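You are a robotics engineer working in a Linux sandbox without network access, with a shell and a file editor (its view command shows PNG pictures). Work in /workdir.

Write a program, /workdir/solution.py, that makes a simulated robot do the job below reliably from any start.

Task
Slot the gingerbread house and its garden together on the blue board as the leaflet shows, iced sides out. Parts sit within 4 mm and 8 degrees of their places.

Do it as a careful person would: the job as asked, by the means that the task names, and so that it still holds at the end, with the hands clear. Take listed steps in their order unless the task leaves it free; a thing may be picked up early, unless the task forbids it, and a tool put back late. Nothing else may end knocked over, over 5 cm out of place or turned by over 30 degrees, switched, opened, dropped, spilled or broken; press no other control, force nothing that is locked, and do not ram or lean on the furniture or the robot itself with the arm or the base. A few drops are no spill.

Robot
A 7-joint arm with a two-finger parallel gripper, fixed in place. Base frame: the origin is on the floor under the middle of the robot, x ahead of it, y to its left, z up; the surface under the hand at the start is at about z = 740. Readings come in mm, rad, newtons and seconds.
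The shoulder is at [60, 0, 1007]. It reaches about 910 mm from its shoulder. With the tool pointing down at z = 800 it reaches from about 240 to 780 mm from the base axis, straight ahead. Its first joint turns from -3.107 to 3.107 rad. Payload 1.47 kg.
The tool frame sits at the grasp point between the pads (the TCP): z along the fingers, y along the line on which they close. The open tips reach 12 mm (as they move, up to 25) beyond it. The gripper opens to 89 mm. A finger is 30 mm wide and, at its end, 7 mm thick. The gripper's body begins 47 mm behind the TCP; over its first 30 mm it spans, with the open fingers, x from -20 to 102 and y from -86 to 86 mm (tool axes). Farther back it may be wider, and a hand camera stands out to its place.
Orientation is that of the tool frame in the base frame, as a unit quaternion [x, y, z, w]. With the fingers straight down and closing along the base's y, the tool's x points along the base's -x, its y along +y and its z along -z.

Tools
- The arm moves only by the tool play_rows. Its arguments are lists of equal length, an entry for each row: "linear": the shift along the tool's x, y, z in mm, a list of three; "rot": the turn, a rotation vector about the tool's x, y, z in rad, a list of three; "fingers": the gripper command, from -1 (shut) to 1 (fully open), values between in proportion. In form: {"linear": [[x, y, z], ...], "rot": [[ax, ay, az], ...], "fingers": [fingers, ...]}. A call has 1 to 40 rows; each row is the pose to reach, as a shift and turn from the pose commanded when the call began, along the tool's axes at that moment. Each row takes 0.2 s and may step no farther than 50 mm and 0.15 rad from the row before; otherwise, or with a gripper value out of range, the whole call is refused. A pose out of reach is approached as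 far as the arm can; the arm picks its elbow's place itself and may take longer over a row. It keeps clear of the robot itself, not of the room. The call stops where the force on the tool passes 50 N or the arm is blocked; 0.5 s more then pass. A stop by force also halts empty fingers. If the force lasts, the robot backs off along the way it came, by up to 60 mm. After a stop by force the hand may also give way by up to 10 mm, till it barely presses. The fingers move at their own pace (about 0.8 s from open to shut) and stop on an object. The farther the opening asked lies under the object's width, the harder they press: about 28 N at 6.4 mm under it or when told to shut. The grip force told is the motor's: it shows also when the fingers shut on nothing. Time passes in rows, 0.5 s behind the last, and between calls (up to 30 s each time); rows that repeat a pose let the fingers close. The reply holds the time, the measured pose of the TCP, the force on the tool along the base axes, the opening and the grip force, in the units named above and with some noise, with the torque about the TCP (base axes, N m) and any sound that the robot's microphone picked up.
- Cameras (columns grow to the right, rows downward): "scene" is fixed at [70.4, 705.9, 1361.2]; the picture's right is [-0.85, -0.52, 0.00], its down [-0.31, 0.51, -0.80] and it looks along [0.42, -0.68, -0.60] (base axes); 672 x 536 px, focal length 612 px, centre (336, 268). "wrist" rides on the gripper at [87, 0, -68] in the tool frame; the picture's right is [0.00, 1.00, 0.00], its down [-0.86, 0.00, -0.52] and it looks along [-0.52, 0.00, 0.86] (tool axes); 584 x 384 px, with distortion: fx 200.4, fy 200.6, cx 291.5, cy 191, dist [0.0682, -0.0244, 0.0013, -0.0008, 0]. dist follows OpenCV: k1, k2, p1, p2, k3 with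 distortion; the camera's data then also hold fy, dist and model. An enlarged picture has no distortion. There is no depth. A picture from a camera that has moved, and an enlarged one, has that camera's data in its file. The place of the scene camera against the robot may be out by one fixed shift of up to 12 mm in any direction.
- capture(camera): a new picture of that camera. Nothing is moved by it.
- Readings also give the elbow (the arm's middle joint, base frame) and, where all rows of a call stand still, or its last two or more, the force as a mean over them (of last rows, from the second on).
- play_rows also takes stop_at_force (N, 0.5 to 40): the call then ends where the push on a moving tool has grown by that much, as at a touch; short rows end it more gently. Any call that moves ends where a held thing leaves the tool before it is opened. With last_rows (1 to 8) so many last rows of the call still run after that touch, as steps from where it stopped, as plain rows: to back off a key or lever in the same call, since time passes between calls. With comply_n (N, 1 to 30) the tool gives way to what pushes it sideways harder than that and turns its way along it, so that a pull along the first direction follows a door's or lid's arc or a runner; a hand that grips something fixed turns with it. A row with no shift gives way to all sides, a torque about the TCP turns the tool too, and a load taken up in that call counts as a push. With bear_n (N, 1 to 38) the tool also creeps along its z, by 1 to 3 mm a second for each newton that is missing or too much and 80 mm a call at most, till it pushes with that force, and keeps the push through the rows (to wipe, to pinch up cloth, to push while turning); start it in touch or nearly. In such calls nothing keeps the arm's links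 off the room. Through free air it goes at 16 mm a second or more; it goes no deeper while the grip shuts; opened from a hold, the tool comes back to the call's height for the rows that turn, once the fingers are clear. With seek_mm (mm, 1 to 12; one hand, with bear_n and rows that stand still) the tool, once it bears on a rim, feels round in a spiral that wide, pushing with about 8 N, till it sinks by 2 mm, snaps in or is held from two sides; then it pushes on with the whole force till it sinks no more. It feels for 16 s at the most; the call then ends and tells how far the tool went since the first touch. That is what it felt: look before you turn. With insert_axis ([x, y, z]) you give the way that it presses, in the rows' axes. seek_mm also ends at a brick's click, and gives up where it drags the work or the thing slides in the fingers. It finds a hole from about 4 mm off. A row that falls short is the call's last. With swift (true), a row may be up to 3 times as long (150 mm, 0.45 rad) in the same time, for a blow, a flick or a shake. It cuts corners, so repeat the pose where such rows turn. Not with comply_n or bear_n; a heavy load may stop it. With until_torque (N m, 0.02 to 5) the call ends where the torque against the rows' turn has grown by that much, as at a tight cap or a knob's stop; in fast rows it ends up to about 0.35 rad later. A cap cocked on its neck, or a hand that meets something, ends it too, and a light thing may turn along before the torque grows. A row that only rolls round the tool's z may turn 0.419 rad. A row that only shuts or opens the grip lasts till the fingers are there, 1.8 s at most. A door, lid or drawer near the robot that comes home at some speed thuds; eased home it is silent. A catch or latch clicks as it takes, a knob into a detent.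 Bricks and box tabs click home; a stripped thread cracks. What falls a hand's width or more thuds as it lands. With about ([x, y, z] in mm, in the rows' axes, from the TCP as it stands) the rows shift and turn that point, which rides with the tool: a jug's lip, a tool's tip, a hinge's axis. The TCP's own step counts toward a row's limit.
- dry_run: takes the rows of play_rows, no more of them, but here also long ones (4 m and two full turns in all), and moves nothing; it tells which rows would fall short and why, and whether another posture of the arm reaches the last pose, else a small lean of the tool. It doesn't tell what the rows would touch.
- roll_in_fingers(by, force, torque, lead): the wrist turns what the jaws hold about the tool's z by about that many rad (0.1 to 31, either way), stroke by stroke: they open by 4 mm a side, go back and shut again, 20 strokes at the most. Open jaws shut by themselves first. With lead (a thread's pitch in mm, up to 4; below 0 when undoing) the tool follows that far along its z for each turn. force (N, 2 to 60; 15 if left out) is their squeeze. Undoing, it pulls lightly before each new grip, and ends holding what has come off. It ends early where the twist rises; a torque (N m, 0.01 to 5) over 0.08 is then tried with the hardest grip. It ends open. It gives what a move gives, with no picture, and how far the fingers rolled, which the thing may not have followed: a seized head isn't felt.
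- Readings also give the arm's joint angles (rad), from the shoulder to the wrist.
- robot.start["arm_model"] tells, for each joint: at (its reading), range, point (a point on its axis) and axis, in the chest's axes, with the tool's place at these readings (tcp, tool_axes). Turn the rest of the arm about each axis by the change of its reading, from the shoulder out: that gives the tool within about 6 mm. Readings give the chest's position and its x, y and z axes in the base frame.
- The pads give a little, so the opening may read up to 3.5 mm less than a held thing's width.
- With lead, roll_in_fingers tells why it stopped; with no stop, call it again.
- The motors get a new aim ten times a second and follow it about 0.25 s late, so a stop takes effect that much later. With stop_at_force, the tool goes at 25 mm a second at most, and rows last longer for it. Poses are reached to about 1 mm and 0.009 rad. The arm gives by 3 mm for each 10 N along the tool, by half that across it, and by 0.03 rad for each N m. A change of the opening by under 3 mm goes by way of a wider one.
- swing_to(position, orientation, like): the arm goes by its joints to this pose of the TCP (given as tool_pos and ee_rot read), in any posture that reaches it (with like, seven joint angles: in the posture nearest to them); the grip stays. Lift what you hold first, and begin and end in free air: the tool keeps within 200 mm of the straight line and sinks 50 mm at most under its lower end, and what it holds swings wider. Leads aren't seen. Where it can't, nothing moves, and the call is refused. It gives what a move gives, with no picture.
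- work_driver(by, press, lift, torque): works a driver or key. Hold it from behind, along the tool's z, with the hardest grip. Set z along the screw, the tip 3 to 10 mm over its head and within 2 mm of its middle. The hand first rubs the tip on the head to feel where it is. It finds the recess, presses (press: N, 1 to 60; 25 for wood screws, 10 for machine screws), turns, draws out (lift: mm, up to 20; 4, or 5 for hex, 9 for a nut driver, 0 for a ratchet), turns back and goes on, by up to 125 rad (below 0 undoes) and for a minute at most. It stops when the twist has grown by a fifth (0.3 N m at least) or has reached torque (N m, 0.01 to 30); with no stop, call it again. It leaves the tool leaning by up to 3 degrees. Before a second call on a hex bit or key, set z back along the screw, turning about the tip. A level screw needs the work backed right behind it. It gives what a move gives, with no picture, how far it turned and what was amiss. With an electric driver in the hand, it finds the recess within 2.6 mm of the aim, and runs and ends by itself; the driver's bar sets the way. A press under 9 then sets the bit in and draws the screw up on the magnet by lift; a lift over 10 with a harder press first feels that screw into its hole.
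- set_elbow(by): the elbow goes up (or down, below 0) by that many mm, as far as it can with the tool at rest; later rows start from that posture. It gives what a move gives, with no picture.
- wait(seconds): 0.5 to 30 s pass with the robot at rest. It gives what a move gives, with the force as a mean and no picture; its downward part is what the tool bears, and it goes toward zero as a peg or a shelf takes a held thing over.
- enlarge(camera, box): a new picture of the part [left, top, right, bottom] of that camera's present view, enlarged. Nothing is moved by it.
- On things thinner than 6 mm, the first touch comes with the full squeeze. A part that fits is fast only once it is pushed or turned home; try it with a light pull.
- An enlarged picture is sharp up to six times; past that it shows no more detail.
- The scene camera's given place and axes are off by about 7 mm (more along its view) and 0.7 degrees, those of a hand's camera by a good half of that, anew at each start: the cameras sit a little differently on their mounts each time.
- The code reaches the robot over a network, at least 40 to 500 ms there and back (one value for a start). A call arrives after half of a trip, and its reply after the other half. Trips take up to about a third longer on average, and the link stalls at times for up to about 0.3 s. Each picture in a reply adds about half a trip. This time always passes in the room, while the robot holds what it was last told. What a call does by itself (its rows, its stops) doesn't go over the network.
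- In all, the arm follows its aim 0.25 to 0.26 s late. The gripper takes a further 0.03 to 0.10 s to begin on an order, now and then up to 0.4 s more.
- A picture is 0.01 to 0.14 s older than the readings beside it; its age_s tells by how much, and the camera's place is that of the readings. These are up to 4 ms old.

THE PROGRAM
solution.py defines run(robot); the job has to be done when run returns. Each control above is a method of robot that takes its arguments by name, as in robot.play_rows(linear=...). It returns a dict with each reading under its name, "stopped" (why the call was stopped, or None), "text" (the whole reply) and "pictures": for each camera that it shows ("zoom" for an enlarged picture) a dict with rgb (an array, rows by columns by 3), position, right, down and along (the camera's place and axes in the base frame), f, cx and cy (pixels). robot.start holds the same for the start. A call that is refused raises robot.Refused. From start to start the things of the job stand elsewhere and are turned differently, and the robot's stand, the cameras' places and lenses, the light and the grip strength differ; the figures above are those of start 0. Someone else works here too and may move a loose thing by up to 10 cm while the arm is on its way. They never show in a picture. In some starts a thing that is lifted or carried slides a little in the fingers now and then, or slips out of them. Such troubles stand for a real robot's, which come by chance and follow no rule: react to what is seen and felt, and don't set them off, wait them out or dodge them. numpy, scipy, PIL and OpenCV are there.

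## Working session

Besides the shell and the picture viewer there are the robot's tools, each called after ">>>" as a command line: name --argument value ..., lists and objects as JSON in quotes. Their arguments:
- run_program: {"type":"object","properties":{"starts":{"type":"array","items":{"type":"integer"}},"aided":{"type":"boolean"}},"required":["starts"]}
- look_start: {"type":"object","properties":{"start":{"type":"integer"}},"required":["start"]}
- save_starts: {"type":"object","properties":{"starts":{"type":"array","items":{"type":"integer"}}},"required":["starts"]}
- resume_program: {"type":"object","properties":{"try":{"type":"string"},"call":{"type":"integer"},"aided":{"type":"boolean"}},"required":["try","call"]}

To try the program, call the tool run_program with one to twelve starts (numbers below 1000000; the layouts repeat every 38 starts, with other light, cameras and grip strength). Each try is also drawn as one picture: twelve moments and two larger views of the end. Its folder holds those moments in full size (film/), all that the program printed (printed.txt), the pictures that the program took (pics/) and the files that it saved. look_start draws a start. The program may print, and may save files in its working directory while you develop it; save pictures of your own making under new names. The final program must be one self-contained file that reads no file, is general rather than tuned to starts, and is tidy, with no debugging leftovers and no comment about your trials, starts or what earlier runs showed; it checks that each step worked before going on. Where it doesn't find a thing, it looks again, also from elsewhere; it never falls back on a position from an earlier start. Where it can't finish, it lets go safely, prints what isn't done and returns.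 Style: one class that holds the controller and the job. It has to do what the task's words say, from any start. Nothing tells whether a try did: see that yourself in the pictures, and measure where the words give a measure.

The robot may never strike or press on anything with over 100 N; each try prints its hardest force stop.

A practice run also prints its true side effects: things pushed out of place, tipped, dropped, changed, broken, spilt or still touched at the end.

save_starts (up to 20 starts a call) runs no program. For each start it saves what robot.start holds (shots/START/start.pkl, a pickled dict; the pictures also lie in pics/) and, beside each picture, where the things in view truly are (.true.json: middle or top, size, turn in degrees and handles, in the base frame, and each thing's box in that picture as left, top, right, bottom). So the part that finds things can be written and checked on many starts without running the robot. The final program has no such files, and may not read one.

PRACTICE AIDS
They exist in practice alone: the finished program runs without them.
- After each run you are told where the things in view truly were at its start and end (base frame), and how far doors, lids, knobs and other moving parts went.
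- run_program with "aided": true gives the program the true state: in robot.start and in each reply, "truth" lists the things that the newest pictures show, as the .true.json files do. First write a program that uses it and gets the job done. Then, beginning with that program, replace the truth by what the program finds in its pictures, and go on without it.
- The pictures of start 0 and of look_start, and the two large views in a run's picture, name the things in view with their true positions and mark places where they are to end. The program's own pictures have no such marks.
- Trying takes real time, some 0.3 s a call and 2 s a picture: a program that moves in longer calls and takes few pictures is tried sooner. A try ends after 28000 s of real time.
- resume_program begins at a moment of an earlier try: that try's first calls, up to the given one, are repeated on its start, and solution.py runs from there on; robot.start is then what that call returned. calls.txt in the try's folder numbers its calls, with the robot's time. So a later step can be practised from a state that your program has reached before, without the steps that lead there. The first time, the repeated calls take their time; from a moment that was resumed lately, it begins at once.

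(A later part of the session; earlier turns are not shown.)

```bash
cd /workdir; cat src/f_*.py src/g_*.py
```

```text
# ---------------------------------------------------------------- finding things

ON_TABLE = (30, 30, 3, 0.5, 0.5, 20)        # how far a thing that lies flat may be off its guessed pose
ANYHOW = (10, 10, 10, 15, 15, 15)
REACH = 980                                 # nothing farther from the robot counts


def is_part(thing):
    return thing.kind not in ("board", *SLOTS)


def grouped(base, riders):
    """One thing made of a base and what stands on it."""
    return make_thing(base.kind, base.pose, join([base.mesh] + [moved(rider.mesh, inverse(base.pose) @ rider.pose)
                                                                for rider in riders]))


def rack_parts(rack):
    return [make_thing(kind, rack.pose @ shift(x, y), base=rack) for kind, x, y, _ in SLOTS.get(rack.kind, ())]


def unexplained(views, colours, known, z):
    """Patches of some colours that no known thing accounts for, as (view, spot, area)."""
    meshes = world_mesh(thing for thing in known if is_part(thing) or thing.mesh.colours[0] in colours)
    return [(view, spot, area) for view in views for spot, area in blobs(view, colours, meshes, z)
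            if spot[0] > 100 and np.hypot(*spot[:2]) < REACH]


def find_solid(views, thing, known, table):
    """The pose in which a thing like the given one stands on the table, or None."""
    colours = [BLUE] if BLUE in thing.mesh.colours else [WOOD, BISCUIT, GREEN, RED]
    low, high = bounds(thing.mesh)
    size, middle = (high - low)[:2], shift(*-(low + high)[:2] / 2)
    patches = [(abs(np.log(area / size.prod())), view, spot)
               for view, spot, area in unexplained(views, colours, known, table - low[2]) if area > 0.3 * size.prod()]
    best, tried = SimpleNamespace(pose=None, support=0.5), []
    for _, view, spot in sorted(patches, key=lambda patch: patch[0])[:8]:
        if best.support <= 0.7 and sum(np.linalg.norm(spot - other) < 0.3 * size.max() for other in tried) < 2:
            tried.append(spot)
            for guess in match(view, thing.mesh, middle, spot, 0.3 * size.max()):
                trial = make_thing(thing.kind, guess, thing.mesh)
                fit(views, [loose(trial, ON_TABLE)], known, 0.06 * size.max() + 4)
                best = max(best, trial, key=lambda each: each.support)
    return best.pose


def sample(view, image, points):
    """An image's values where points (n, m, 3) show in a view."""
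    return cv2.remap(image, project(view, points)[0].astype(np.float32), None, cv2.INTER_LINEAR)


def fit_lollipop(views, spot, known, table):
    """The likeliest lollipop whose ball is near a spot."""
    centres = np.mgrid[-24:25:2, -24:25:2, 0:25:3].reshape(3, 25, -1).transpose(1, 2, 0)
    centres = centres + (*spot[:2], max(spot[2] - 14, table + BALL_RADIUS))
    redness = -0.002 * centres[..., 2]
    for view in views:
        red = (colour_map(view) == RED) & ~shadow_map(view, world_mesh(filter(is_part, known)))
        blur = 0.6 * BALL_RADIUS * view.focal / max(project(view, spot)[1], 50)
        redness += sample(view, cv2.GaussianBlur(red.astype(np.float32), (0, 0), blur), centres)
    ball = centres.reshape(-1, 3)[redness.argmax()]
    guesses = np.array([shift(*ball) @ turn("z", yaw) @ turn("x", tilt)
                        for yaw in range(0, 360, 4) for tilt in range(1, 180, 8)
                        if ball[2] - STICK_LENGTH * np.cos(np.radians(tilt)) > table - 20])
    ridge = 0
    for view in views:
        whiteness = cv2.GaussianBlur(view.image[..., 2] - 1.5 * np.linalg.norm(view.image[..., :2], axis=2), (0, 0), 1)
        sticks = ball - guesses[:, None, :3, 2] * np.arange(14, STICK_LENGTH - 2, 2)[:, None]
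        aside = 4.5 * unit(np.cross(guesses[:, :3, 2], ball - camera(view)[:3, 3]))[:, None]
        middle, left, right = (sample(view, whiteness, sticks + k * aside) for k in (0, -1, 1))
        ridge += np.clip(middle - np.maximum(left, right), -0.05, 0.25).mean(axis=1)
    trials = []
    for _ in range(3):
        trials.append(make_thing("lollipop", guesses[ridge.argmax()]))
        ridge[guesses[:, :3, 2] @ trials[-1].pose[:3, 2] > 0.9] = -1
        fit(views, [loose(trials[-1], ANYHOW)], known, 4)
    return max(trials, key=lambda trial: trial.support)


def find_lollipop(views, known, table):
    """The pose of a lollipop that isn't known yet, or None."""
    patches = [patch for patch in unexplained(views, [RED], known, table + BALL_RADIUS) if patch[2] > 60]
    patches.sort(key=lambda patch: abs(patch[2] - np.pi * BALL_RADIUS ** 2))
    trials = [fit_lollipop(views, spot, known, table) for _, spot, _ in patches[:6]]
    return max([SimpleNamespace(pose=None, support=0.5), *trials], key=lambda each: each.support).pose


def evidence(view, thing, known, points):
    """For some points: whether a view speaks for (1) or against (-1) a thing being there, given the known things."""
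    labels, own = colour_map(view)[::2, ::2], list(set(thing.mesh.colours) - {WHITE})
    depths, due, kernel = np.full(labels.shape, np.inf), np.zeros(labels.shape, np.uint8), np.ones((3, 3), np.uint8)
    for mesh in world_mesh(known) + [view.hand]:
        rows, columns = np.nonzero(shadow_map(view, [mesh])[::2, ::2])
        depth, colours, _ = cast(mesh, *rays_through(view, 2 * np.c_[columns, rows]))
        nearer = depth < depths[rows, columns]
        depths[rows[nearer], columns[nearer]] = depth[nearer]
        due[rows[nearer], columns[nearer]] = np.isin(colours[nearer], own + [WHITE, BLACK])
    seen = cv2.morphologyEx(np.isin(labels, own).astype(np.uint8), cv2.MORPH_CLOSE, kernel)
    gains = np.where(seen, 1.0 - cv2.dilate(due, kernel), -1.0 * (labels != BLACK)).astype(np.float32)
    pixels, depth = project(view, points)
    columns, rows = np.moveaxis((np.clip(pixels, 0, view.size - 2) / 2).round().astype(int), -1, 0)
    return gains[rows, columns] * (in_picture(view, pixels) & (depth > 20) & (depth < depths[rows, columns] + 3))


def likely_spots(views, thing, known, table):
    """The spots over the table where some views suggest a thing, the likeliest first."""
    points = lattice((150, -700, table + 4), (REACH, 700, table + 170), 6)
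    gains = np.maximum(sum(evidence(view, thing, known, points) for view in views) - 1, 0)
    gains = gaussian_filter(gains, np.ptp(thing.mesh.edges[..., 0]) / 30, mode="constant")
    peaks = (gains == maximum_filter(gains, 15)) & (gains > max(0.2 * gains.max(), 0.01))
    return points[peaks][np.argsort(-gains[peaks])][:3]


def climb(scores, turns, middles, chance):
    """Improves many poses by random steps and drops the worst as it goes. Returns the rest, the best first."""
    best = scores(turns, middles)
    for k, stride in enumerate(np.geomspace(12, 0.8, 260)):
        steps = chance.normal(size=(len(best), 6)) * stride * (chance.random((len(best), 6)) < 0.6)
        new_turns, new_middles = Rotation.from_rotvec(steps[:, 3:] / 25).as_matrix() @ turns, middles + steps[:, :3] / 2
        new = scores(new_turns, new_middles)
        better = new > best
        turns[better], middles[better], best[better] = new_turns[better], new_middles[better], new[better]
        keep = np.argsort(-best)[:max(200, int(1500 * 0.98 ** k))]
        turns, middles, best = turns[keep], middles[keep], best[keep]
    return list(map(pose, middles, turns))


def fit_plate(views, thing, spot, known, table):
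    """The likeliest flat part like the given one that lies or leans anyhow near a spot."""
    chance, spacing, low = np.random.default_rng(0), 2.5, np.r_[spot[:2] - 110, table]
    points = lattice(low, low + (220, 220, 190), spacing)
    gains = np.stack([gaussian_filter(evidence(view, thing, known, points), 0.7) for view in views], axis=-1)
    odds = np.maximum(gains.sum(axis=-1), 0).ravel().astype(float) ** 3 + 1e-9
    gains = np.pad(gains, [(1, 1)] * 3 + [(0, 0)], constant_values=-1)
    skin = surface_points(thing.mesh, 5)
    centring = shift(*-skin.mean(axis=0))
    skin = apply(centring, skin)
    probes = chance.permutation(skin)[:200]
    sights = unit(np.array([camera(view)[:3, 3] - spot for view in views]))

    def scores(turns, middles):
        cells = ((probes @ turns.transpose(0, 2, 1) + middles[:, None] - low) / spacing + 1.5).astype(int)
        shares = gains[tuple(np.moveaxis(np.clip(cells, 0, np.array(gains.shape[:3]) - 1), -1, 0))].mean(axis=1)
        return (shares * (0.15 + np.abs(turns @ plate_frame(thing.kind)[:3, 1] @ sights.T))).sum(axis=1)

    def differ(a, b):
        return cKDTree(apply(a, skin)).query(apply(b, probes))[0].max() > 10

    def best_fit(poses):
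        trials = [make_thing(thing.kind, each) for each in poses]
        for trial in trials:
            fit(views, [loose(trial, ANYHOW)], known, 6)
        return max(trials, key=lambda trial: trial.merit)

    middles = points.reshape(-1, 3)[chance.choice(odds.size, 6000, p=odds / odds.sum())]
    guesses = []
    for guess in climb(scores, Rotation.from_quat(chance.normal(size=(6000, 4))).as_matrix(), middles, chance):
        if len(guesses) < 10 and all(differ(other, guess) for other in guesses):
            guesses.append(guess)
    best = best_fit([guess @ centring for guess in guesses])
    hub = shift(*bounds(thing.mesh).mean(axis=0)) @ plate_frame(thing.kind)
    return best_fit([best.pose @ hub @ turn("y", angle) @ inverse(hub) for angle in (0, 90, 180, 270)])


def icing_share(view, thing, others):
    """How much of the face that a plate turns to a view is white, and how many square mm of that face show."""
    mesh = moved(thing.mesh, thing.pose)
    pixels, step = pixel_grid(view, mesh, 9000)
    origin, rays = rays_through(view, pixels)
    depth, _, normals = cast(mesh, origin, rays)
    nearest = cast(join(world_mesh(without(others, [thing])) + [view.hand]), origin, rays)[0]
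    face = (np.abs(normals @ thing.pose[:3, 1]) > 0.99) & (depth < nearest) & in_picture(view, pixels)
    if not face.any():
        return 0.0, 0.0
    grain = step * np.median(depth[face]) / view.focal
    face = binary_erosion(face.reshape(len(np.unique(pixels[:, 0])), -1), iterations=int(1.5 / grain) + 1).ravel()
    seen = view.image[tuple(pixels[face].round().astype(int).T[::-1])]
    return (seen[:, 0] < 0.2).sum() / max(len(seen), 1), len(seen) * grain ** 2


def nearest_approach(first, second):
    """For pairs of rays (origin, directions): the points where they pass closest, and the gaps there."""
    (a, u), (b, v) = first, second
    across = np.cross(u, v)
    square = (across ** 2).sum(axis=1, keepdims=True) + 1e-12
    p = a + u * (np.cross(b - a, v) * across).sum(axis=1, keepdims=True) / square
    q = b + v * (np.cross(b - a, u) * across).sum(axis=1, keepdims=True) / square
    return (p + q) / 2, np.linalg.norm(p - q, axis=1)


def find_leaflet(views, table):
    """The leaflet on its stand as a slab, from printed marks that two views share; None if there are too few."""
    sift = cv2.SIFT_create(contrastThreshold=0.02)
    marks = [sift.detectAndCompute(cv2.normalize(view.image[..., 2], None, 0, 255, cv2.NORM_MINMAX, cv2.CV_8U), None)
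             for view in views]
    points = np.zeros((0, 3))
    for i, k in combinations(range(len(views)), 2):
        pairs = [(marks[i][0][best.queryIdx].pt, marks[k][0][best.trainIdx].pt)
                 for best, second in cv2.BFMatcher().knnMatch(marks[i][1], marks[k][1], k=2)
                 if best.distance < 0.85 * second.distance]
        pairs = np.array(pairs).reshape(-1, 2, 2)
        found, gaps = nearest_approach(rays_through(views[i], pairs[:, 0]), rays_through(views[k], pairs[:, 1]))
        points = np.r_[points, found[(gaps < 12) & (np.abs(found[:, 2] - table - 165) < 150)]]
    if len(points) < 12:
        return None
    corners = points[np.random.default_rng(0).integers(len(points), size=(2000, 3))]
    normals = unit(np.cross(corners[:, 1] - corners[:, 0], corners[:, 2] - corners[:, 0]))
    near = np.abs(((points - corners[:, :1]) * normals[:, None]).sum(axis=2)) < 7
    points = points[near[(near.sum(axis=1) * (np.abs(np.abs(normals[:, 2]) - 0.45) < 0.35)).argmax()]]
    if len(points) < 12:
        return None
    normal = np.linalg.svd(points - points.mean(axis=0))[2][2]
    normal *= np.sign(normal[2])
    across = unit(np.cross((0, 0, 1), normal))
    up = np.cross(normal, across)
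    foot = points.mean(axis=0) - up * (points[:, 2].mean() - table) / up[2]
    left, right = np.percentile((points - foot) @ across, (3, 97)) + (-50, 50)
    return make_thing("leaflet", pose(foot, np.c_[across, up, normal]),
                      block((left + right) / 2, 160, right - left, 330, -10, 2, WHITE))


# ---------------------------------------------------------------- the leaflet's steps, and how to hold each part

STEPS = [
    ("wall", shift(-70, 22) @ turn("z", -90)),
    ("wall", shift(10, 22) @ turn("z", 90)),
    ("gable", shift(-30, -18)),
    ("gable", shift(-30, 62) @ turn("z", 180)),
    ("door", shift(-30, -26.5)),
    ("ridge", shift(-30, 22, 80) @ turn("z", 90)),
    ("roof", shift(-30 - PEG[0], 22, PEG[1]) @ turn("y", -SLOPE)),
    ("roof", shift(-30 + PEG[0], 22, PEG[1]) @ turn("y", SLOPE)),
    ("short tree", shift(86, 35)),
    ("tall tree", shift(86, 35) @ turn("z", 90)),
    ("lollipop", shift(-66, -68, STICK_LENGTH)),
    ("lollipop", shift(6, -68, STICK_LENGTH)),
    ("fence", shift(76, -66)),
]

# width, opening: between the pads, holding it and clear of it. tips: height of the fingertips on the part.
# entry: height over its place at which it first meets something. home: the height from which it drops home by itself.
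# push: the most that it is pushed with. symmetry: the turn that leaves it the same. mate: what else it slots into.
Handling = namedtuple("Handling", "width opening tips entry home push symmetry mate")
HANDLING = {
    "wall": Handling(7, 21, 40, 12, 7, 10, 360, None),
    "gable": Handling(7, 21, 60, 68, 20, 10, 360, "wall"),
    "door": Handling(30, 38, 18.5, 12, 6, 6, 360, "gable"),
    "ridge": Handling(7, 21, 27, 20, 3.5, 10, 180, "gable"),
    "roof": Handling(21, 33, 10.5, 13.5, 3.5, 5, 180, "gable"),
    "short tree": Handling(7, 21, 25, 12, 7, 10, 180, None),
    "tall tree": Handling(7, 21, 64, 60, 20, 8, 180, "short tree"),
    "lollipop": Handling(2 * BALL_RADIUS, 33, 0, 16, 8, 4, 15, None),
    "fence": Handling(7, 21, 16, 12, 7, 10, 360, None),
}

# Where a part can be let go: in the board or a rack or, with no base, on the table.
Goal = namedtuple("Goal", "pose cost base")

# Where a plate is guided as it goes in: from what height, over what length, and with how much play.
GUIDES = {"wall": (0, 10, 1), "gable": (35, 33, 2), "ridge": (6, 11, 1.8), "short tree": (0, 10, 1),
          "tall tree": (31, 27, 1.8), "fence": (0, 10, 1)}

# Opposite edges by which a flat part can be held: their distance, the room that the fingers may be given, the
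# closing line's turn from x, and points (x, z) midway between them.
OUTSIDE, IN_SLOT = (11, 4), (2,)
EDGES = {
    "wall": [(68, OUTSIDE, 90, [(0, 34), (-20, 34), (20, 34), (-54, 34), (54, 34)]),
             (71, IN_SLOT, 0, [(0, 44), (0, 54)]),
             (13.5, IN_SLOT, 0, list(product((-51.25, 51.25), (44, 54))))],
    "gable": [(71, IN_SLOT, 0, [(0, 15), (0, 23), (0, 27)]),
              (15.5, IN_SLOT, 0, list(product((-52.25, 52.25), (15, 23, 27))))],
    "door": [(30, OUTSIDE, 0, [(0, 7), (0, 16), (0, 24), (0, 31)]), (50, OUTSIDE, 90, [(0, 25)])],
    "ridge": [(24, (12,), 0, [(0, 48), (0, 54)]), (68, OUTSIDE, 90, [(0, 34)]),
              (36, OUTSIDE, 90, [(-32, 18), (32, 18)])],
    "roof": [(76, OUTSIDE, 0, [(0, 0), (0, -25), (0, 25), (0, -50), (0, 50)])],
    "short tree": [(52, (12,), 0, [(0, 30)]), (60, OUTSIDE, 0, [(0, 7)]), (60, OUTSIDE, 90, [(-10, 30), (10, 30)])],
    "tall tree": [(52, (12,), 0, [(0, 30)]), (60, OUTSIDE, 0, [(0, 7)]), (40, (14, 6), 0, [(0, 52)])],
    "fence": [(72, OUTSIDE, 0, [(0, 10), (0, 20), (0, 26)]),
              (40, OUTSIDE, 90, [(-27, 20), (-9, 20), (9, 20), (27, 20)])],
}


def pinch(tilt, pad_x, pad_z=25.0):
    """The tool pointing down, tilted about its closing line (camera up), with a point of its pads at the origin."""
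    return turn("y", tilt) @ DOWN @ shift(-pad_x, 0, -pad_z)


def uphill(tool):
    """The steepest way up between the pads."""
    return unit(UP - tool[2, 1] * tool[:3, 1])


def face_holds(kind, face):
    """Yields holds on a plate's two faces from all round its rim; face is a set of points that fills its outline."""
    for angle, aside, depth in product(range(0, 360, 15), (0, -18, 18, -36, 36), (26, 14)):
        axes = shift(*face.mean(axis=0)) @ turn("y", angle) @ shift(aside)
        x, _, z = apply(inverse(axes), face).T
        z = z[np.abs(x) < 15]
        if len(z) and (z > z.max() - depth).sum() > 50:
            cost = np.hypot(aside, z.max() - depth) / 40 + 10 / depth + 8 * (kind == "door")
            yield axes @ shift(z=z.max() - depth) @ pinch(0, 0), cost, 7, 17, 0


def edge_holds(kind, face):
    """Yields holds on opposite edges of a plate, with the fingertips a small gap short of its far face."""
    for width, rooms, angle, points in EDGES[kind]:
        leans = product(range(0, 61, 15), (0, -12, 12, -24, 24) if rooms is OUTSIDE else (0,))
        for (x, z), side, yaw, (tilt, roll), gap in product(points, (-90, 90), (-90, 90), leans, (-4, 1, 2.2)):
            across, deep = np.abs(turn("z", roll)[:2, :2]) @ (width, 7)
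            axes = shift(x, 0, z) @ turn("y", angle) @ turn("x", side) @ turn("z", yaw) @ turn("x", roll)
            tool = axes @ shift(z=gap - deep / 2) @ pinch(tilt, -16 * (tilt > 0), tip_depth(across))
            cost = 1 + np.linalg.norm((x, 0, z) - face.mean(axis=0)) / 30 + max(gap / 4, 2 * gap - 2) + abs(roll) / 8
            yield from ((tool, cost + 3 / room, across, across + room, 14) for room in rooms if across + room <= WIDEST)


@lru_cache
def rescue_holds(kind):
    """Holds on a flat part that has fallen, in its own frame: (tool, cost, width, opening, way back along the tool)."""
    frame = plate_frame(kind)
    face = np.insert(lattice((-70, -70), (70, 110), 2).reshape(-1, 2), 1, 0, axis=1)
    face = face[cast(moved(MESHES[kind], inverse(frame)), (0, 9000, 0), face - (0, 9000, 0))[0] < np.inf]
    return [(frame @ tool, *rest) for tool, *rest in [*face_holds(kind, face), *edge_holds(kind, face)]]


def untwisted(thing):
    """A part's pose; that of a lollipop is spun about its stick, till its y is level."""
    if thing.kind != "lollipop":
        return thing.pose
    tilt = np.degrees(np.arccos(np.clip(thing.pose[2, 2], -1, 1)))
    return shift(*thing.pose[:3, 3]) @ turn("z", bearing_of(thing.pose[:, 2])) @ turn("y", tilt)


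def grasps(thing, rescue):
    """The ways to grip a part as it stands; for a rescue also those that only do to set it down elsewhere."""
    handling, at, found = HANDLING[thing.kind], untwisted(thing), []

    def add(tool, cost, width=handling.width, opening=handling.opening, back=0, seat=at, lift=None, twin_cost=0.0):
        release = min(opening, handling.opening) if lift is None else opening
        lift = (seat[:3, 2] if seat[2, 2] > 0.7 else UP) if lift is None else lift
        for each, extra in ((tool, 0.0), (tool @ turn("z", 180), twin_cost)):
            found.append(SimpleNamespace(tool=each, grip=inverse(each) @ seat, width=width, opening=opening,
                                         release=release, lift=60 * lift, back=shift(z=-back), cost=cost + extra))

    if thing.kind == "lollipop":
        ball = shift(*at[:3, 3]) @ turn("z", bearing_of(at[:, 2]))
        for skew, tilt in product((-12, 12, *range(-75, 90, 25), 90, -120, 120, -150, 150, 180), range(-48, 57, 8)):
            # In a tight spot the ball is taken nearer to the pads' corners.
            for outward, opening in ((0, 33), (3, 28)):
                hold = pinch(tilt, -(9.7 + outward) * np.sign(tilt), 18.7 + outward - 2 * (tilt == 0))
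                add(ball @ turn("z", skew) @ hold, abs(skew) / 25 * (at[2, 2] <= 0.7) + 2 * outward, opening=opening)
        # Where the ball lies against something: by the stick, or with one finger higher than the other.
        for along, tilt in product((24, 31, 38), (0, -12, 12, -24, 24)):
            stick = pose(apply(at, (0, 0, -along)), ball[:3, :3])
            add(stick @ pinch(tilt, -10 * np.sign(tilt), 21.5 + abs(tilt) / 12), 4, 5, 12)
        for skew, roll in product((0, -12, 12, -25, 25), (-14, 14)):
            add(ball @ turn("z", skew) @ turn("x", roll) @ pinch(0, 0, 21.6), 6 + abs(skew) / 25, opening=29)
    elif thing.kind == "roof":
        leans = ((0, 0, 0), (12, -8, 1.5), (24, -11.5, 1.7), (35, -12.5, 2))
        for yaw, (tilt, pad_x, rise) in product(range(0, 360, 15), leans):
            add(at @ turn("z", yaw) @ shift(z=handling.tips + rise) @ pinch(tilt, pad_x), tilt / 30)
    elif thing.kind == "door":
        for (tilt, rise), short in product(((17, 0), (24, 2), (31, 4), (38, 7)), (0, 1.2)):
            add(at @ shift(0, 3.5 - short, handling.tips + rise) @ turn("z", 90) @ pinch(-tilt, -16),
                rise / 4 + 2 * short, twin_cost=1.0)
    else:
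        # A plate beyond the arm's upright reach is tipped toward it, within the play of its rails.
        for tip, tilt, rise in product((0, -4, 4, -8, 8, -11, 11, -13, 13), (0, -10, 10, -20, 20, -30, 30),
                                       (0, 5, 10) if thing.kind == "wall" else (0,)):
            seat = at @ shift(z=5) @ turn("x", tip) @ shift(z=-5)
            add(seat @ shift(-0.2 * tilt, 0, handling.tips + rise + 0.27 * abs(tilt)) @ pinch(tilt, 0),
                abs(tilt) / 40 + rise / 10 + abs(tip) / 3, seat=seat,
                opening=handling.opening + 2 * thing.mesh.edges[..., 2].max() * np.sin(np.radians(abs(tip))))
    if rescue and thing.kind in EDGES:
        for tool, cost, width, opening, back in rescue_holds(thing.kind):
            add(at @ tool, 2 + cost, width, opening, back, lift=uphill(at @ tool))
    return found


def shoves(points, bearing, table):
    """Yields poses of the shut hand just behind some points, to push them in one direction, each with a cost."""
    axes = shift(*points[:, :2].mean(axis=0), table) @ turn("z", bearing)
    points = apply(inverse(axes), points)
    for aside, yaw, tilt, roll in product((0, -15, 15, -30, 30), range(0, 360, 45), (0, 20, 40), (0, -20, 20)):
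        lane = points[np.abs(points[:, 1] - aside) < 6]
        if len(lane):
            tool = turn("z", yaw) @ turn("x", roll) @ pinch(tilt, 0)
            tips = apply(tool, list(product((-16, 16), (-7, 7), [tip_depth(0)])))
            rear, front = lane[(lane @ (1, 0, -0.2)).argmin()], tips[(tips @ (1, 0, -0.01)).argmax()]
            start = np.array([rear[0] - 6, aside, max(rear[2] - 4, 2)]) - front
            yield axes @ shift(*start) @ tool, abs(aside) / 15


def rests(kind):
    """The poses in which a part lies on level ground round the origin, with its foot toward +x."""
    if kind == "roof":
        return [np.eye(4)]
    if kind == "lollipop":
        return [shift(z=BALL_RADIUS) @ turn("y", -81) @ turn("z", 180)]
    middle = bounds(MESHES[kind]).mean(axis=0)
    return [shift(z=3.5) @ turn("y", -90) @ turn("z", yaw) @ shift(*-middle) for yaw in (90, -90)]


def as_it_lies(thing):
    """A part turned as it is, but on level ground round the origin."""
    rotation = untwisted(thing)[:3, :3]
    points = thing.mesh.edges[:, 0] @ rotation.T
    return pose(-np.r_[points[:, :2].mean(axis=0), points[:, 2].min()], rotation)


def tipped(mesh, rest, bearing, angle):
    """A pose in which a mesh lies on the ground, raised about its farthest edge in one direction."""
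    axes = turn("z", bearing)
    x, _, z = apply(inverse(axes) @ rest, mesh.edges[:, 0]).T
    hinge = axes @ shift(x[z < z.min() + 4].max(), 0, z.min())
    return hinge @ turn("y", angle) @ inverse(hinge) @ rest


def seats(kind):
    """The poses, against its place, in which a part can be let go, each with a cost.

    Beyond the arm's upright reach a plate goes in tipped, as deep as the play lets it, and slides home by itself.
    """
    found = [(np.eye(4), 0.0)]
    if kind in GUIDES:
        start, length, play = GUIDES[kind]
        for tip in (-3, 3, -5, 5, -7, 7, -9, 9):
            depth = min(length, 0.9 * play / np.tan(np.radians(abs(tip))))
            pivot = start + depth / 2
            found.append((shift(z=pivot + length - depth) @ turn("x", tip) @ shift(z=-pivot), abs(tip)))
    return [(seat @ turn("z", yaw), cost) for seat, cost in found for yaw in range(0, 360, HANDLING[kind].symmetry)]


def entry_offsets(kind, seat):
    """From a part's seat to its entry, and on to where it hovers; the door hovers clear of the gable."""
    entry = HANDLING[kind].entry
    return [seat[:3, :3] @ stop for stop in ((0, 0, entry + 3), (0, -6 * (kind == "door"), entry + 14))]


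def lean(tools):
    """Degrees between a tool's z and straight down."""
    return np.degrees(np.arccos(np.clip(-tools[..., 2, 2], -1, 1)))


def turned_like(kind, place, model):
    """Of the poses that a part's symmetry makes the same as one pose, that which is turned most like another."""
    return min((place @ turn("z", yaw) for yaw in range(0, 360, HANDLING[kind].symmetry)),
               key=lambda each: gap_between(each, model)[1])


def misfit(thing, place):
    """How far (mm, degrees) a part is from a place, taken at its middle. It can't be lower than what bears it."""
    middle, place = bounds(thing.mesh).mean(axis=0), turned_like(thing.kind, place, thing.pose)
    offset = apply(thing.pose, middle) - apply(place, middle)
    distance, angle = np.linalg.norm([*offset[:2], max(offset[2], 0)]), gap_between(thing.pose, place)[1]
    if thing.kind == "lollipop":
        angle = np.degrees(np.arccos(np.clip(thing.pose[:3, 2] @ place[:3, 2], -1, 1)))
    return distance, angle


def mate_drift(mate, place, goal):
    """How far a placed part is to the side of its place, up where it meets a part that goes to the goal."""
    actual = turned_like(mate.kind, mate.pose, place)
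    meeting = (apply(inverse(place), goal[:3, 3])[0], 0, 0.9 * mate.mesh.edges[..., 2].max())
    return np.clip(apply(actual, meeting) - apply(place, meeting), -2, 2) * (1, 1, 0)
```

```bash
cd /workdir; sed -n 1,400p src/h_job.py
```

```text
# ---------------------------------------------------------------- the job

TRAVEL_HEIGHT = 180         # of the hand's lowest point over the table: clear of the finished house
GENTLE = 3.6                # how far the fingers are told to shut past the width of the door, which is brittle
NARROWEST_GENTLE = 6.05     # told to shut farther than this, they meet a thing with their full force
TRIES = 8                   # for each step

# Where a part is aimed, along and across its slot (mm), attempt after attempt.
FEELING = [(0, 0), (0, 0), (0, 2.2), (0, -2.2), (2, 0), (-2, 0)]

# How far (mm, degrees) something may be off since it was last seen.
STEADY = (0.7, 0.7, 0.2, 0.05, 0.05, 0.3)       # the board or a rack
STANDING = (4, 4, 1, 3, 3, 4)                   # a part in a rack or on the table
SEATED = (0.5, 0.5, 0.1, 0.5, 0.5, 0.5)         # a part in its place
LET_GO = (3, 3, 3, 4, 4, 4)                     # a part that was just put down

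# Rounds of views over the whole table: the camera's radius and height, the tool's tilt, and the bearings.
SURVEYS = [(430, 440, 43, (36, 0, -36)), (560, 340, 38, (-45, -15, 15, 45)), (340, 360, 31, (50, 0, -50))]


class HouseBuilder:
    """Finds the kit with the cameras and slots it together. A step that doesn't work raises RuntimeError."""

    def __init__(self, robot):
        self.robot = robot
        self.model = arm_model(robot.start)
        self.held = self.grip = None            # the part in the fingers and its pose in the tool's frame
        self.source = self.target = None        # where and how that part was taken, and where it is to go
        self.note(robot.start)
        self.opening = WIDEST
        self.lenses = [as_six(inverse(self.tool) @ camera_pose(robot.start["pictures"]["wrist"]))]
        self.mount, self.tripod = SimpleNamespace(pose=np.eye(4)), SimpleNamespace(pose=np.eye(4), trusted=True)
        self.table = 740.0
        self.board, self.things, self.skins = None, [], {}
        self.ground = np.array([(450.0, 0.0)])  # spots where the table is known to be
        self.placed = {}                        # by the number of the step

    # ------------------------------------------------------------ moving

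    def note(self, reply, aim=None):
        """Takes in the readings after a move to an aim, and notices when the fingers have lost their part."""
        self.reply, self.joints = reply, np.array(reply["joint angles"])
        self.tool = pose(reply["tool_pos"], Rotation.from_quat(reply["ee_rot"]).as_matrix())
        self.aim = self.tool if aim is None or reply["stopped"] else aim
        if self.held and (reply["gripper_force"] < 1 or reply["grip_width"] < self.source.width / 2):
            thing, self.held, self.grip = self.held, None, None
            end = min(self.source, self.target, key=lambda each: np.linalg.norm((each.goal - self.tool)[:2, 3]))
            thing.pose, thing.base, thing.lost = end.goal, end.base, True
            raise RuntimeError(f"the {thing.kind} slipped out of the fingers")

    def follow(self, poses, step=30.0, **options):
        """Takes the tool straight from pose to pose, in rows of the given lengths. Tells whether it got there."""
        rows = [self.aim]
        for goal, length in zip(poses, np.broadcast_to(step, len(poses))):
            start, six = rows[-1], as_six(inverse(rows[-1]) @ goal)
            count = max(1, int(np.ceil(max(np.linalg.norm(six[:3]) / length, np.linalg.norm(six[3:]) / 0.1))))
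            rows += [start @ nudge(six * (k + 1) / count) for k in range(count)]
        for first in range(1, len(rows), 40):
            sixes = np.array([as_six(inverse(self.aim) @ row) for row in rows[first:first + 40]])
            self.note(self.robot.play_rows(linear=sixes[:, :3].tolist(), rot=sixes[:, 3:].tolist(),
                                           fingers=[2 * self.opening / WIDEST - 1] * len(sixes), **options),
                      self.aim @ nudge(sixes[-1]))
            if self.reply["stopped"]:
                return False
        return True

    def glide(self, poses, step=30.0):
        """The same through free air, where nothing should stop it."""
        if not self.follow(poses, step):
            raise RuntimeError(f"a move was stopped: {self.reply['stopped']}")

    def set_fingers(self, opening):
        if opening != self.opening:
            self.opening = opening
            self.follow([self.aim] * 2)

    def swing(self, tool, joints, splits=3):
        """Takes the tool to a pose by the joints, in two halves over a higher point if the straight way isn't free."""
        way = forward(self.model, np.linspace(self.joints, joints, 25))[0]
        spots = way[:, :3, 3]
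        astray = np.linalg.norm(np.cross(spots - spots[0], unit(spots[-1] - spots[0])), axis=1).max()
        heights = [self.lowest(each, self.held, self.grip) for each in way]
        if splits and (astray > 150 or min(heights) < min(heights[0], heights[-1]) - 20
                       or self.clearance(way[2:-2], self.opening, self.held, self.grip) < 10):
            middle = (self.joints + joints) / 2 - (0, 0.04 * splits, 0, 0, 0, 0, 0)
            self.swing(forward(self.model, middle)[0][0], middle, splits - 1)
            return self.swing(tool, joints, splits - 1)
        try:
            self.note(self.robot.swing_to(position=tool[:3, 3].tolist(), like=joints.tolist(),
                                          orientation=Rotation.from_matrix(tool[:3, :3]).as_quat().tolist()), tool)
        except self.robot.Refused:
            self.follow([*way[2:-2:2], tool])
        distance, angle = gap_between(self.tool, tool)
        if distance > 15 or angle > 5:
            self.aim = self.tool
            raise RuntimeError("the arm didn't get to where it should")

    def come_down(self, hover):
        """Goes down from travelling height to where the hand hovers."""
        self.glide(self.rise(hover, self.held, self.grip)[::-1] + [hover])

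    def withdraw(self, *first):
        """Raises the hand and what it holds to travelling height, by way of some poses."""
        poses = [*first, *self.rise(first[-1] if first else self.aim, self.held, self.grip)]
        if poses:
            self.glide(poses, [12] * len(first) + [35] * (len(poses) - len(first)))

    # ------------------------------------------------------------ planning

    def skin(self, thing):
        """Points all over a thing as it stands."""
        if thing.kind not in self.skins:
            self.skins[thing.kind] = surface_points(thing.mesh, 12 if thing.kind == "leaflet" else 6)
        return apply(thing.pose, self.skins[thing.kind])

    def obstacles(self, but, which=None):
        """Points all over the things, or over those that pass a test, but for one of them."""
        return np.concatenate([np.zeros((0, 3)), *map(self.skin, filter(which, without(self.things, [but])))])

    @staticmethod
    def lowest(tool, load=None, grip=None):
        """The height of the lowest point of the hand and its load."""
        points = HAND_CORNERS if load is None else np.r_[HAND_CORNERS, apply(grip, load.mesh.edges[:, 0])]
        return (points @ tool[2, :3]).min() + tool[2, 3]

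    def rise(self, tool, load=None, grip=None):
        """The way from a tool pose up to travelling height."""
        height = self.table + TRAVEL_HEIGHT - self.lowest(tool, load, grip)
        return [within_reach(self.model, shift(z=z) @ tool)
                for z in np.linspace(0, height, int(np.ceil(height / 25)) + 1)[1:]] if height > 3 else []

    def clearance(self, tools, opening, load=None, grip=None):
        """The least gap between the hand and its load at some poses and all else. Gaps at the fingers count fourfold.

        The hand also keeps off the robot's foot, and off the room beside the outermost things: a wall may be close.
        """
        points, spots = self.obstacles(load), np.array(tools)[:, :3, 3]
        points = points[((points > spots.min(axis=0) - 260) & (points < spots.max(axis=0) + 260)).all(axis=1)]
        right, left = min(self.ground[:, 1].min(), -450) - 40, max(self.ground[:, 1].max(), 450) + 40
        boxes = hand_boxes(opening)
        weights, corners, least = np.where(np.arange(len(boxes)) < 4, 4, 1), box_corners(boxes), np.inf
        for tool in tools:
            placed = apply(tool, corners)
            gaps = np.minimum(box_gaps(boxes, apply(inverse(tool), points)),
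                              placed[:, 2].reshape(8, -1).min(axis=0) - self.table)
            least = min(least, (gaps * weights).min(), placed[:, 1].min() - right, left - placed[:, 1].max(),
                        np.linalg.norm(placed[:, :2] - self.model.points[1, :2], axis=1).min() - 110)
            if load:
                least = min(least, box_gaps(bounds(load.mesh)[None], apply(inverse(tool @ grip), points))[0])
            if least < 0:
                break
        return least

    def arm_is_free(self, joints):
        """Whether the forearm and the wrist keep off the table and all things."""
        bends = arm_line(self.model, joints)[3:]
        line = np.linspace(bends[:-1], bends[1:], 12).reshape(-1, 3)
        return min(cKDTree(line).query(self.obstacles(None))[0].min(), line[:, 2].min() - self.table) > 60

    def approach(self, thing, standing, grasp, offsets, opening):
        """The way between travelling height and where a part in some pose is gripped or let go, with its cost.

        The offsets (in the base frame) are the corners of the first stretch; the last of them is where the hand hovers.
        """
        contact = standing @ inverse(grasp.grip)
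        corners = [contact] + [shift(*offset) @ contact @ grasp.back for offset in [(0, 0, 0), *offsets]]
        near = [shift(*(k * (b - a)[:3, 3] / 4)) @ a for a, b in zip(corners, corners[1:]) for k in range(4)
                if not np.allclose(a, b)]
        way = SimpleNamespace(cost=np.inf, hover=corners[-1])
        with supposing(thing, standing):
            gap = self.clearance(near, opening)
            if gap > 3:
                rise = self.rise(way.hover, thing, grasp.grip)
                way.top = (corners + rise)[-1]
                gap = min(gap, self.clearance([way.hover] + rise, opening),
                          self.clearance(rise[1:] + [way.top], opening, thing, grasp.grip) + 3)
        if gap > 3:
            joints, cost = posture(self.model, contact)
            above, short = solve_joints(self.model, np.array([way.hover, way.top]), [joints, joints])
            if short.max() < 1.5 and self.arm_is_free(joints):
                way.cost, way.joints = cost + 0.5 * max(0, 10 - gap), above[1]
        return way

    def strain(self, tools, offsets):
        """A first guess at the cost of tool poses, each with the way up from it; infinite out of reach."""
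        raised = tools.copy()
        raised[:, :3, 3] += offsets
        spare = -np.maximum(beyond_reach(self.model, tools), beyond_reach(self.model, raised))
        costs = (lean(tools) / 35) ** 2 + np.maximum(0, 25 - spare) / 15
        return np.where((spare > 5) & (lean(tools) < 68), costs, np.inf)

    def plan(self, thing, goals):
        """The best way to take a part to one of some goals; None if there is none."""
        if not goals:
            return None
        rescue = goals[0].base is not self.board
        options, pairs = grasps(thing, rescue), []
        places, extras = np.array([goal.pose for goal in goals]), np.array([goal.cost for goal in goals])
        hovers = np.array([entry_offsets(thing.kind, goal.pose)[-1] if goal.base else 60 * UP for goal in goals])
        strains = self.strain(np.array([grasp.tool for grasp in options]), np.array([grasp.lift for grasp in options]))
        for index, grasp in enumerate(options):
            if strains[index] < np.inf and (rescue or thing.kind != "lollipop" or grasp.grip[0, 2] < -0.3):
                costs = strains[index] + grasp.cost + extras + self.strain(places @ inverse(grasp.grip), hovers)
                costs += 3 * sum(max(gap_between(grip, grasp.grip)) < 10 for grip in thing.failed_grips)
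                pairs += [(costs[k], index, k) for k in np.argsort(costs)[:24] if costs[k] < np.inf]
        picks, best = {}, SimpleNamespace(cost=np.inf)
        for cost, index, k in sorted(pairs):
            grasp, (place, _, base) = options[index], goals[k]
            if cost >= best.cost - 1:
                break
            if index not in picks:
                picks[index] = self.approach(thing, grasp.tool @ grasp.grip, grasp, [grasp.lift], grasp.opening)
            cost += picks[index].cost
            if cost < best.cost - 1:
                offsets = entry_offsets(thing.kind, place) if base else [60 * uphill(place @ inverse(grasp.grip))]
                put = self.approach(thing, place, grasp, offsets, grasp.release)
                if cost + put.cost < best.cost:
                    best = SimpleNamespace(cost=cost + put.cost, index=index, grasp=grasp, base=base, goal=place,
                                           pick=picks[index], put=put)
        return best if best.cost < np.inf else None

    def free_slots(self, thing):
        """The goals in the racks where there is room for a plate."""
        if thing.kind in ("roof", "lollipop"):
            return []
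        others = cKDTree(self.obstacles(thing, is_part))
        goals = [Goal(slot.pose, 0.0, rack) for rack in self.things for slot in rack_parts(rack)]
        return [goal for goal in goals if others.query(self.skin(make_thing(thing.kind, goal.pose)))[0].min() > 10]

    def free_rests(self, thing, lies):
        """Yields poses in which a part can lie on bare table among the kit in one of some ways, the handiest first."""
        spots = lattice(np.maximum(self.ground.min(axis=0) + 45, (280, -500)),
                        np.minimum(self.ground.max(axis=0) - 45, (720, 500)), 15).reshape(-1, 2)
        others = cKDTree(self.obstacles(thing)[:, :2])
        room, radius = others.query(spots)[0], np.linalg.norm(spots - self.model.points[1, :2], axis=1)
        merit = np.minimum(room, 130) - np.abs(radius - 450) / 6 - np.maximum(np.abs(spots[:, 1]) - 350, 0) / 2
        chosen = []
        for k in np.argsort(-merit):
            if room[k] > 40 and len(chosen) < 6 and all(np.linalg.norm(spots[k] - other) > 80 for other in chosen):
                chosen.append(spots[k])
        for spot, yaw, rest in product(chosen, (0, -45, 45, -90, 90), lies):
            rest = shift(*spot, self.table + 0.3) @ turn("z", bearing_of(spot) + yaw) @ rest
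            if others.query(self.skin(make_thing(thing.kind, rest))[:, :2])[0].min() > 15:
                yield rest

    def plan_stopover(self, thing, goals):
        """A way to lay a part on the table so that it can be taken on from there to one of some goals."""
        for rest in self.free_rests(thing, rests(thing.kind)):
            with supposing(thing, rest):
                onward = self.plan(thing, goals)
            tips = [Goal(tipped(thing.mesh, rest, bearing, angle), 2 + angle / 20, None)
                    for bearing, angle in product(range(0, 360, 30), (20, 40, 60))]
            if onward and (plan := self.plan(thing, [Goal(rest, 0.0, None)] + tips)):
                return plan
        return None

    def plan_move(self, thing, place):
        """The best way to take a part to its place; else to a rack or the table, from where it can be taken on."""
        final = [Goal(self.board.pose @ place @ seat, cost, self.board) for seat, cost in seats(thing.kind)]
        if plan := self.plan(thing, final):
            return plan
        slots = []
        for goal in self.free_slots(thing):
            with supposing(thing, goal.pose):
                if onward := self.plan(thing, final):
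                    slots += [Goal(goal.pose @ turn("z", yaw), onward.cost / 3, goal.base) for yaw in (0, 180)]
        if plan := self.plan(thing, slots):
            return plan
        elsewhere = self.free_rests(thing, [turn("z", yaw) @ as_it_lies(thing) for yaw in (0, 180)])
        elsewhere = [Goal(rest, 0.0, None) for rest in elsewhere]
        if not self.plan(thing, elsewhere):
            return None
        if plan := self.plan_stopover(thing, slots or final):
            return plan
        for goal in elsewhere:
            with supposing(thing, goal.pose):
                onward = self.plan(thing, slots) or self.plan_stopover(thing, slots or final)
            if onward and (plan := self.plan(thing, [goal])):
                return plan
        return self.plan(thing, [goal for goal in elsewhere if gap_between(goal.pose, thing.pose)[0] > 60])

    def plan_shove(self, thing):
        """The best way to push a part that can't be gripped to where it has more room; None if there is none."""
        skin, others, options = self.skin(thing), cKDTree(self.obstacles(thing)), []
        low, high = self.ground.min(axis=0) - 5, self.ground.max(axis=0) + 5
        for bearing in range(0, 360, 15):
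            ways = apply(turn("z", bearing), np.arange(0, 81, 10)[:, None] * (1, 0, 0))
            trail = skin + ways[:, None]
            rooms, spots = np.minimum(others.query(trail)[0], 60), trail[..., :2]
            touching = (rooms < 3).sum(axis=1)
            free = (touching <= 1.2 * touching[0] + 3) & ((spots > low) & (spots < high)).all(axis=(1, 2))
            last = np.logical_and.accumulate(free).sum() - 1
            merits = rooms.mean(axis=1) / 4 - np.linalg.norm(spots - (450, 0), axis=2).mean(axis=1) / 25
            for tool, cost in shoves(skin, bearing, self.table) if last > 1 else ():
                cost += self.strain(np.array([tool, shift(*ways[last]) @ tool]), 60 * UP).max() - merits[last]
                options.append((cost, tool, ways[:last + 1]))
        for cost, tool, ways in sorted(options, key=lambda option: option[0]):
            with supposing(thing, shift(*ways[-1]) @ thing.pose):
                if cost == np.inf or self.clearance([shift(*way) @ tool for way in ways], 0) < 3:
                    continue
            touch = SimpleNamespace(grip=inverse(tool) @ thing.pose, back=np.eye(4))
            plan = self.approach(thing, thing.pose, touch, [60 * UP], 0)
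            if plan.cost < np.inf:
                plan.start, plan.way = tool, ways[-1]
                return plan
        return None

    # ------------------------------------------------------------ looking

    def lens(self):
        """The camera's given pose in the tool's frame."""
        return nudge(np.mean(self.lenses, axis=0))

    def enlarged(self, name, place, points):
        """A picture from a camera at some place, enlarged round some points."""
        full = self.robot.start["pictures"][name]
        size = np.array(full["rgb"].shape[1::-1])
        middle = half = size / 2
        if points is not None:
            local = apply(inverse(place), points)
            pixels = (full["cx"], full["cy"]) + full["f"] * local[:, :2] / np.maximum(local[:, 2:], 20)
            pixels = np.clip(pixels, 0, size)
            half = size * np.clip((np.ptp(pixels, axis=0) / size).max() * 0.55, 0.09, 0.5)
            middle = np.clip((pixels.min(axis=0) + pixels.max(axis=0)) / 2, half, size - half)
        box = np.r_[middle - half, middle + half].round().astype(int).tolist()
        return self.robot.enlarge(camera=name, box=box)["pictures"]["zoom"]

    def picture(self, points=None):
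        """A view from the hand's camera."""
        self.note(self.robot.wait(seconds=0.5), self.aim)
        picture = self.enlarged("wrist", self.tool @ self.lens() @ self.mount.pose, points)
        self.lenses.append(as_six(inverse(self.tool) @ camera_pose(picture)))
        tool = camera_pose(picture) @ inverse(self.lens())
        view = make_view(picture, self.mount, moved(hand_mesh(self.reply["grip_width"]), tool))
        view.tool = tool
        return view

    def side_views(self, points=None):
        """A view from the room's camera, or none if that camera's place isn't known well."""
        if not self.tripod.trusted:
            return []
        picture = self.enlarged("scene", camera_pose(self.robot.start["pictures"]["scene"]) @ self.tripod.pose, points)
        hand = moved(hand_mesh(self.reply["grip_width"], whole=True), self.tool)
        return [make_view(picture, self.tripod, join([hand, arm_mesh(self.model, self.joints)]))]

    def look(self, points, toward, distance=240):
        """A view of some points from travelling height, as nearly from the given direction as the arm allows."""
        target = (points.min(axis=0) + points.max(axis=0)) / 2
        homeward = unit(np.r_[self.model.points[1, :2] - target[:2], 0])
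        options = []
        for blend, roll in product((0, 0.3, -0.3, 0.6, -0.6, 1, -1, 1.5), range(0, 360, 20)):
            along = -unit(unit(toward) + blend * homeward + 0.5 * abs(blend) * UP)
            right = unit(np.cross(along, (1, 0, 0)))
            tool = pose(target - distance * along, np.c_[right, np.cross(along, right), along])
            tool = tool @ turn("z", roll) @ inverse(self.lens())
            tool = shift(*along / along[2] * max(0, self.table + TRAVEL_HEIGHT - self.lowest(tool))) @ tool
            if beyond_reach(self.model, tool) < -15 and lean(tool) < 65:
                options.append((4 * abs(blend) + (lean(tool) / 30) ** 2, tool))
        best = (np.inf, None, None)
        for cost, tool in sorted(options, key=lambda option: option[0]):
            if cost < best[0] - 1 and self.clearance([tool], WIDEST) > 15:
                joints, more = posture(self.model, tool, self.joints)
                best = min(best, (cost + more, tool, joints), key=lambda option: option[0])
        if best[1] is None:
            raise RuntimeError("there is no pose to look from")
        self.set_fingers(WIDEST)
        self.swing(*best[1:])
        return self.picture(points)

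    def survey(self, radius, height, tilt, bearings):
        """Yields views of the whole table, one after the other."""
        self.set_fingers(WIDEST)
        for bearing in sorted(bearings, reverse=self.tool[1, 3] > 0):
            spot = shift(*self.model.points[1, :2]) @ turn("z", bearing) @ shift(radius, 0, self.table + height)
            tool = spot @ turn("z", 180) @ turn("y", tilt) @ DOWN @ shift(*-self.lens()[:3, 3])
            tool = within_reach(self.model, tool)
            self.swing(tool, posture(self.model, tool, self.joints)[0])
            yield self.picture()

    def riders(self, base):
        return [thing for thing in self.things if thing.base is base]

    def carry_along(self, base, before, but=()):
        """Moves what stands in the board or a rack as that has moved."""
        for rider in without(self.riders(base), but):
            rider.pose = base.pose @ inverse(before) @ rider.pose

    def measure(self, views, base, parts, doubt):
        """Fits some loose parts to the views, and with them the board or rack, whose other parts go along."""
        free = list(parts)
        if any(view.mount is self.tripod for view in views):
            free.append(loose(self.tripod, (0.5, 0.5, 0.5, 0.03, 0.03, 0.03)))
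        if base is None:
            return fit(views, free, self.things, doubt)
        before = base.pose
        fit(views, [loose(base, STEADY)] + free, self.things, doubt)
        self.carry_along(base, before, [play.body for play in parts])
```

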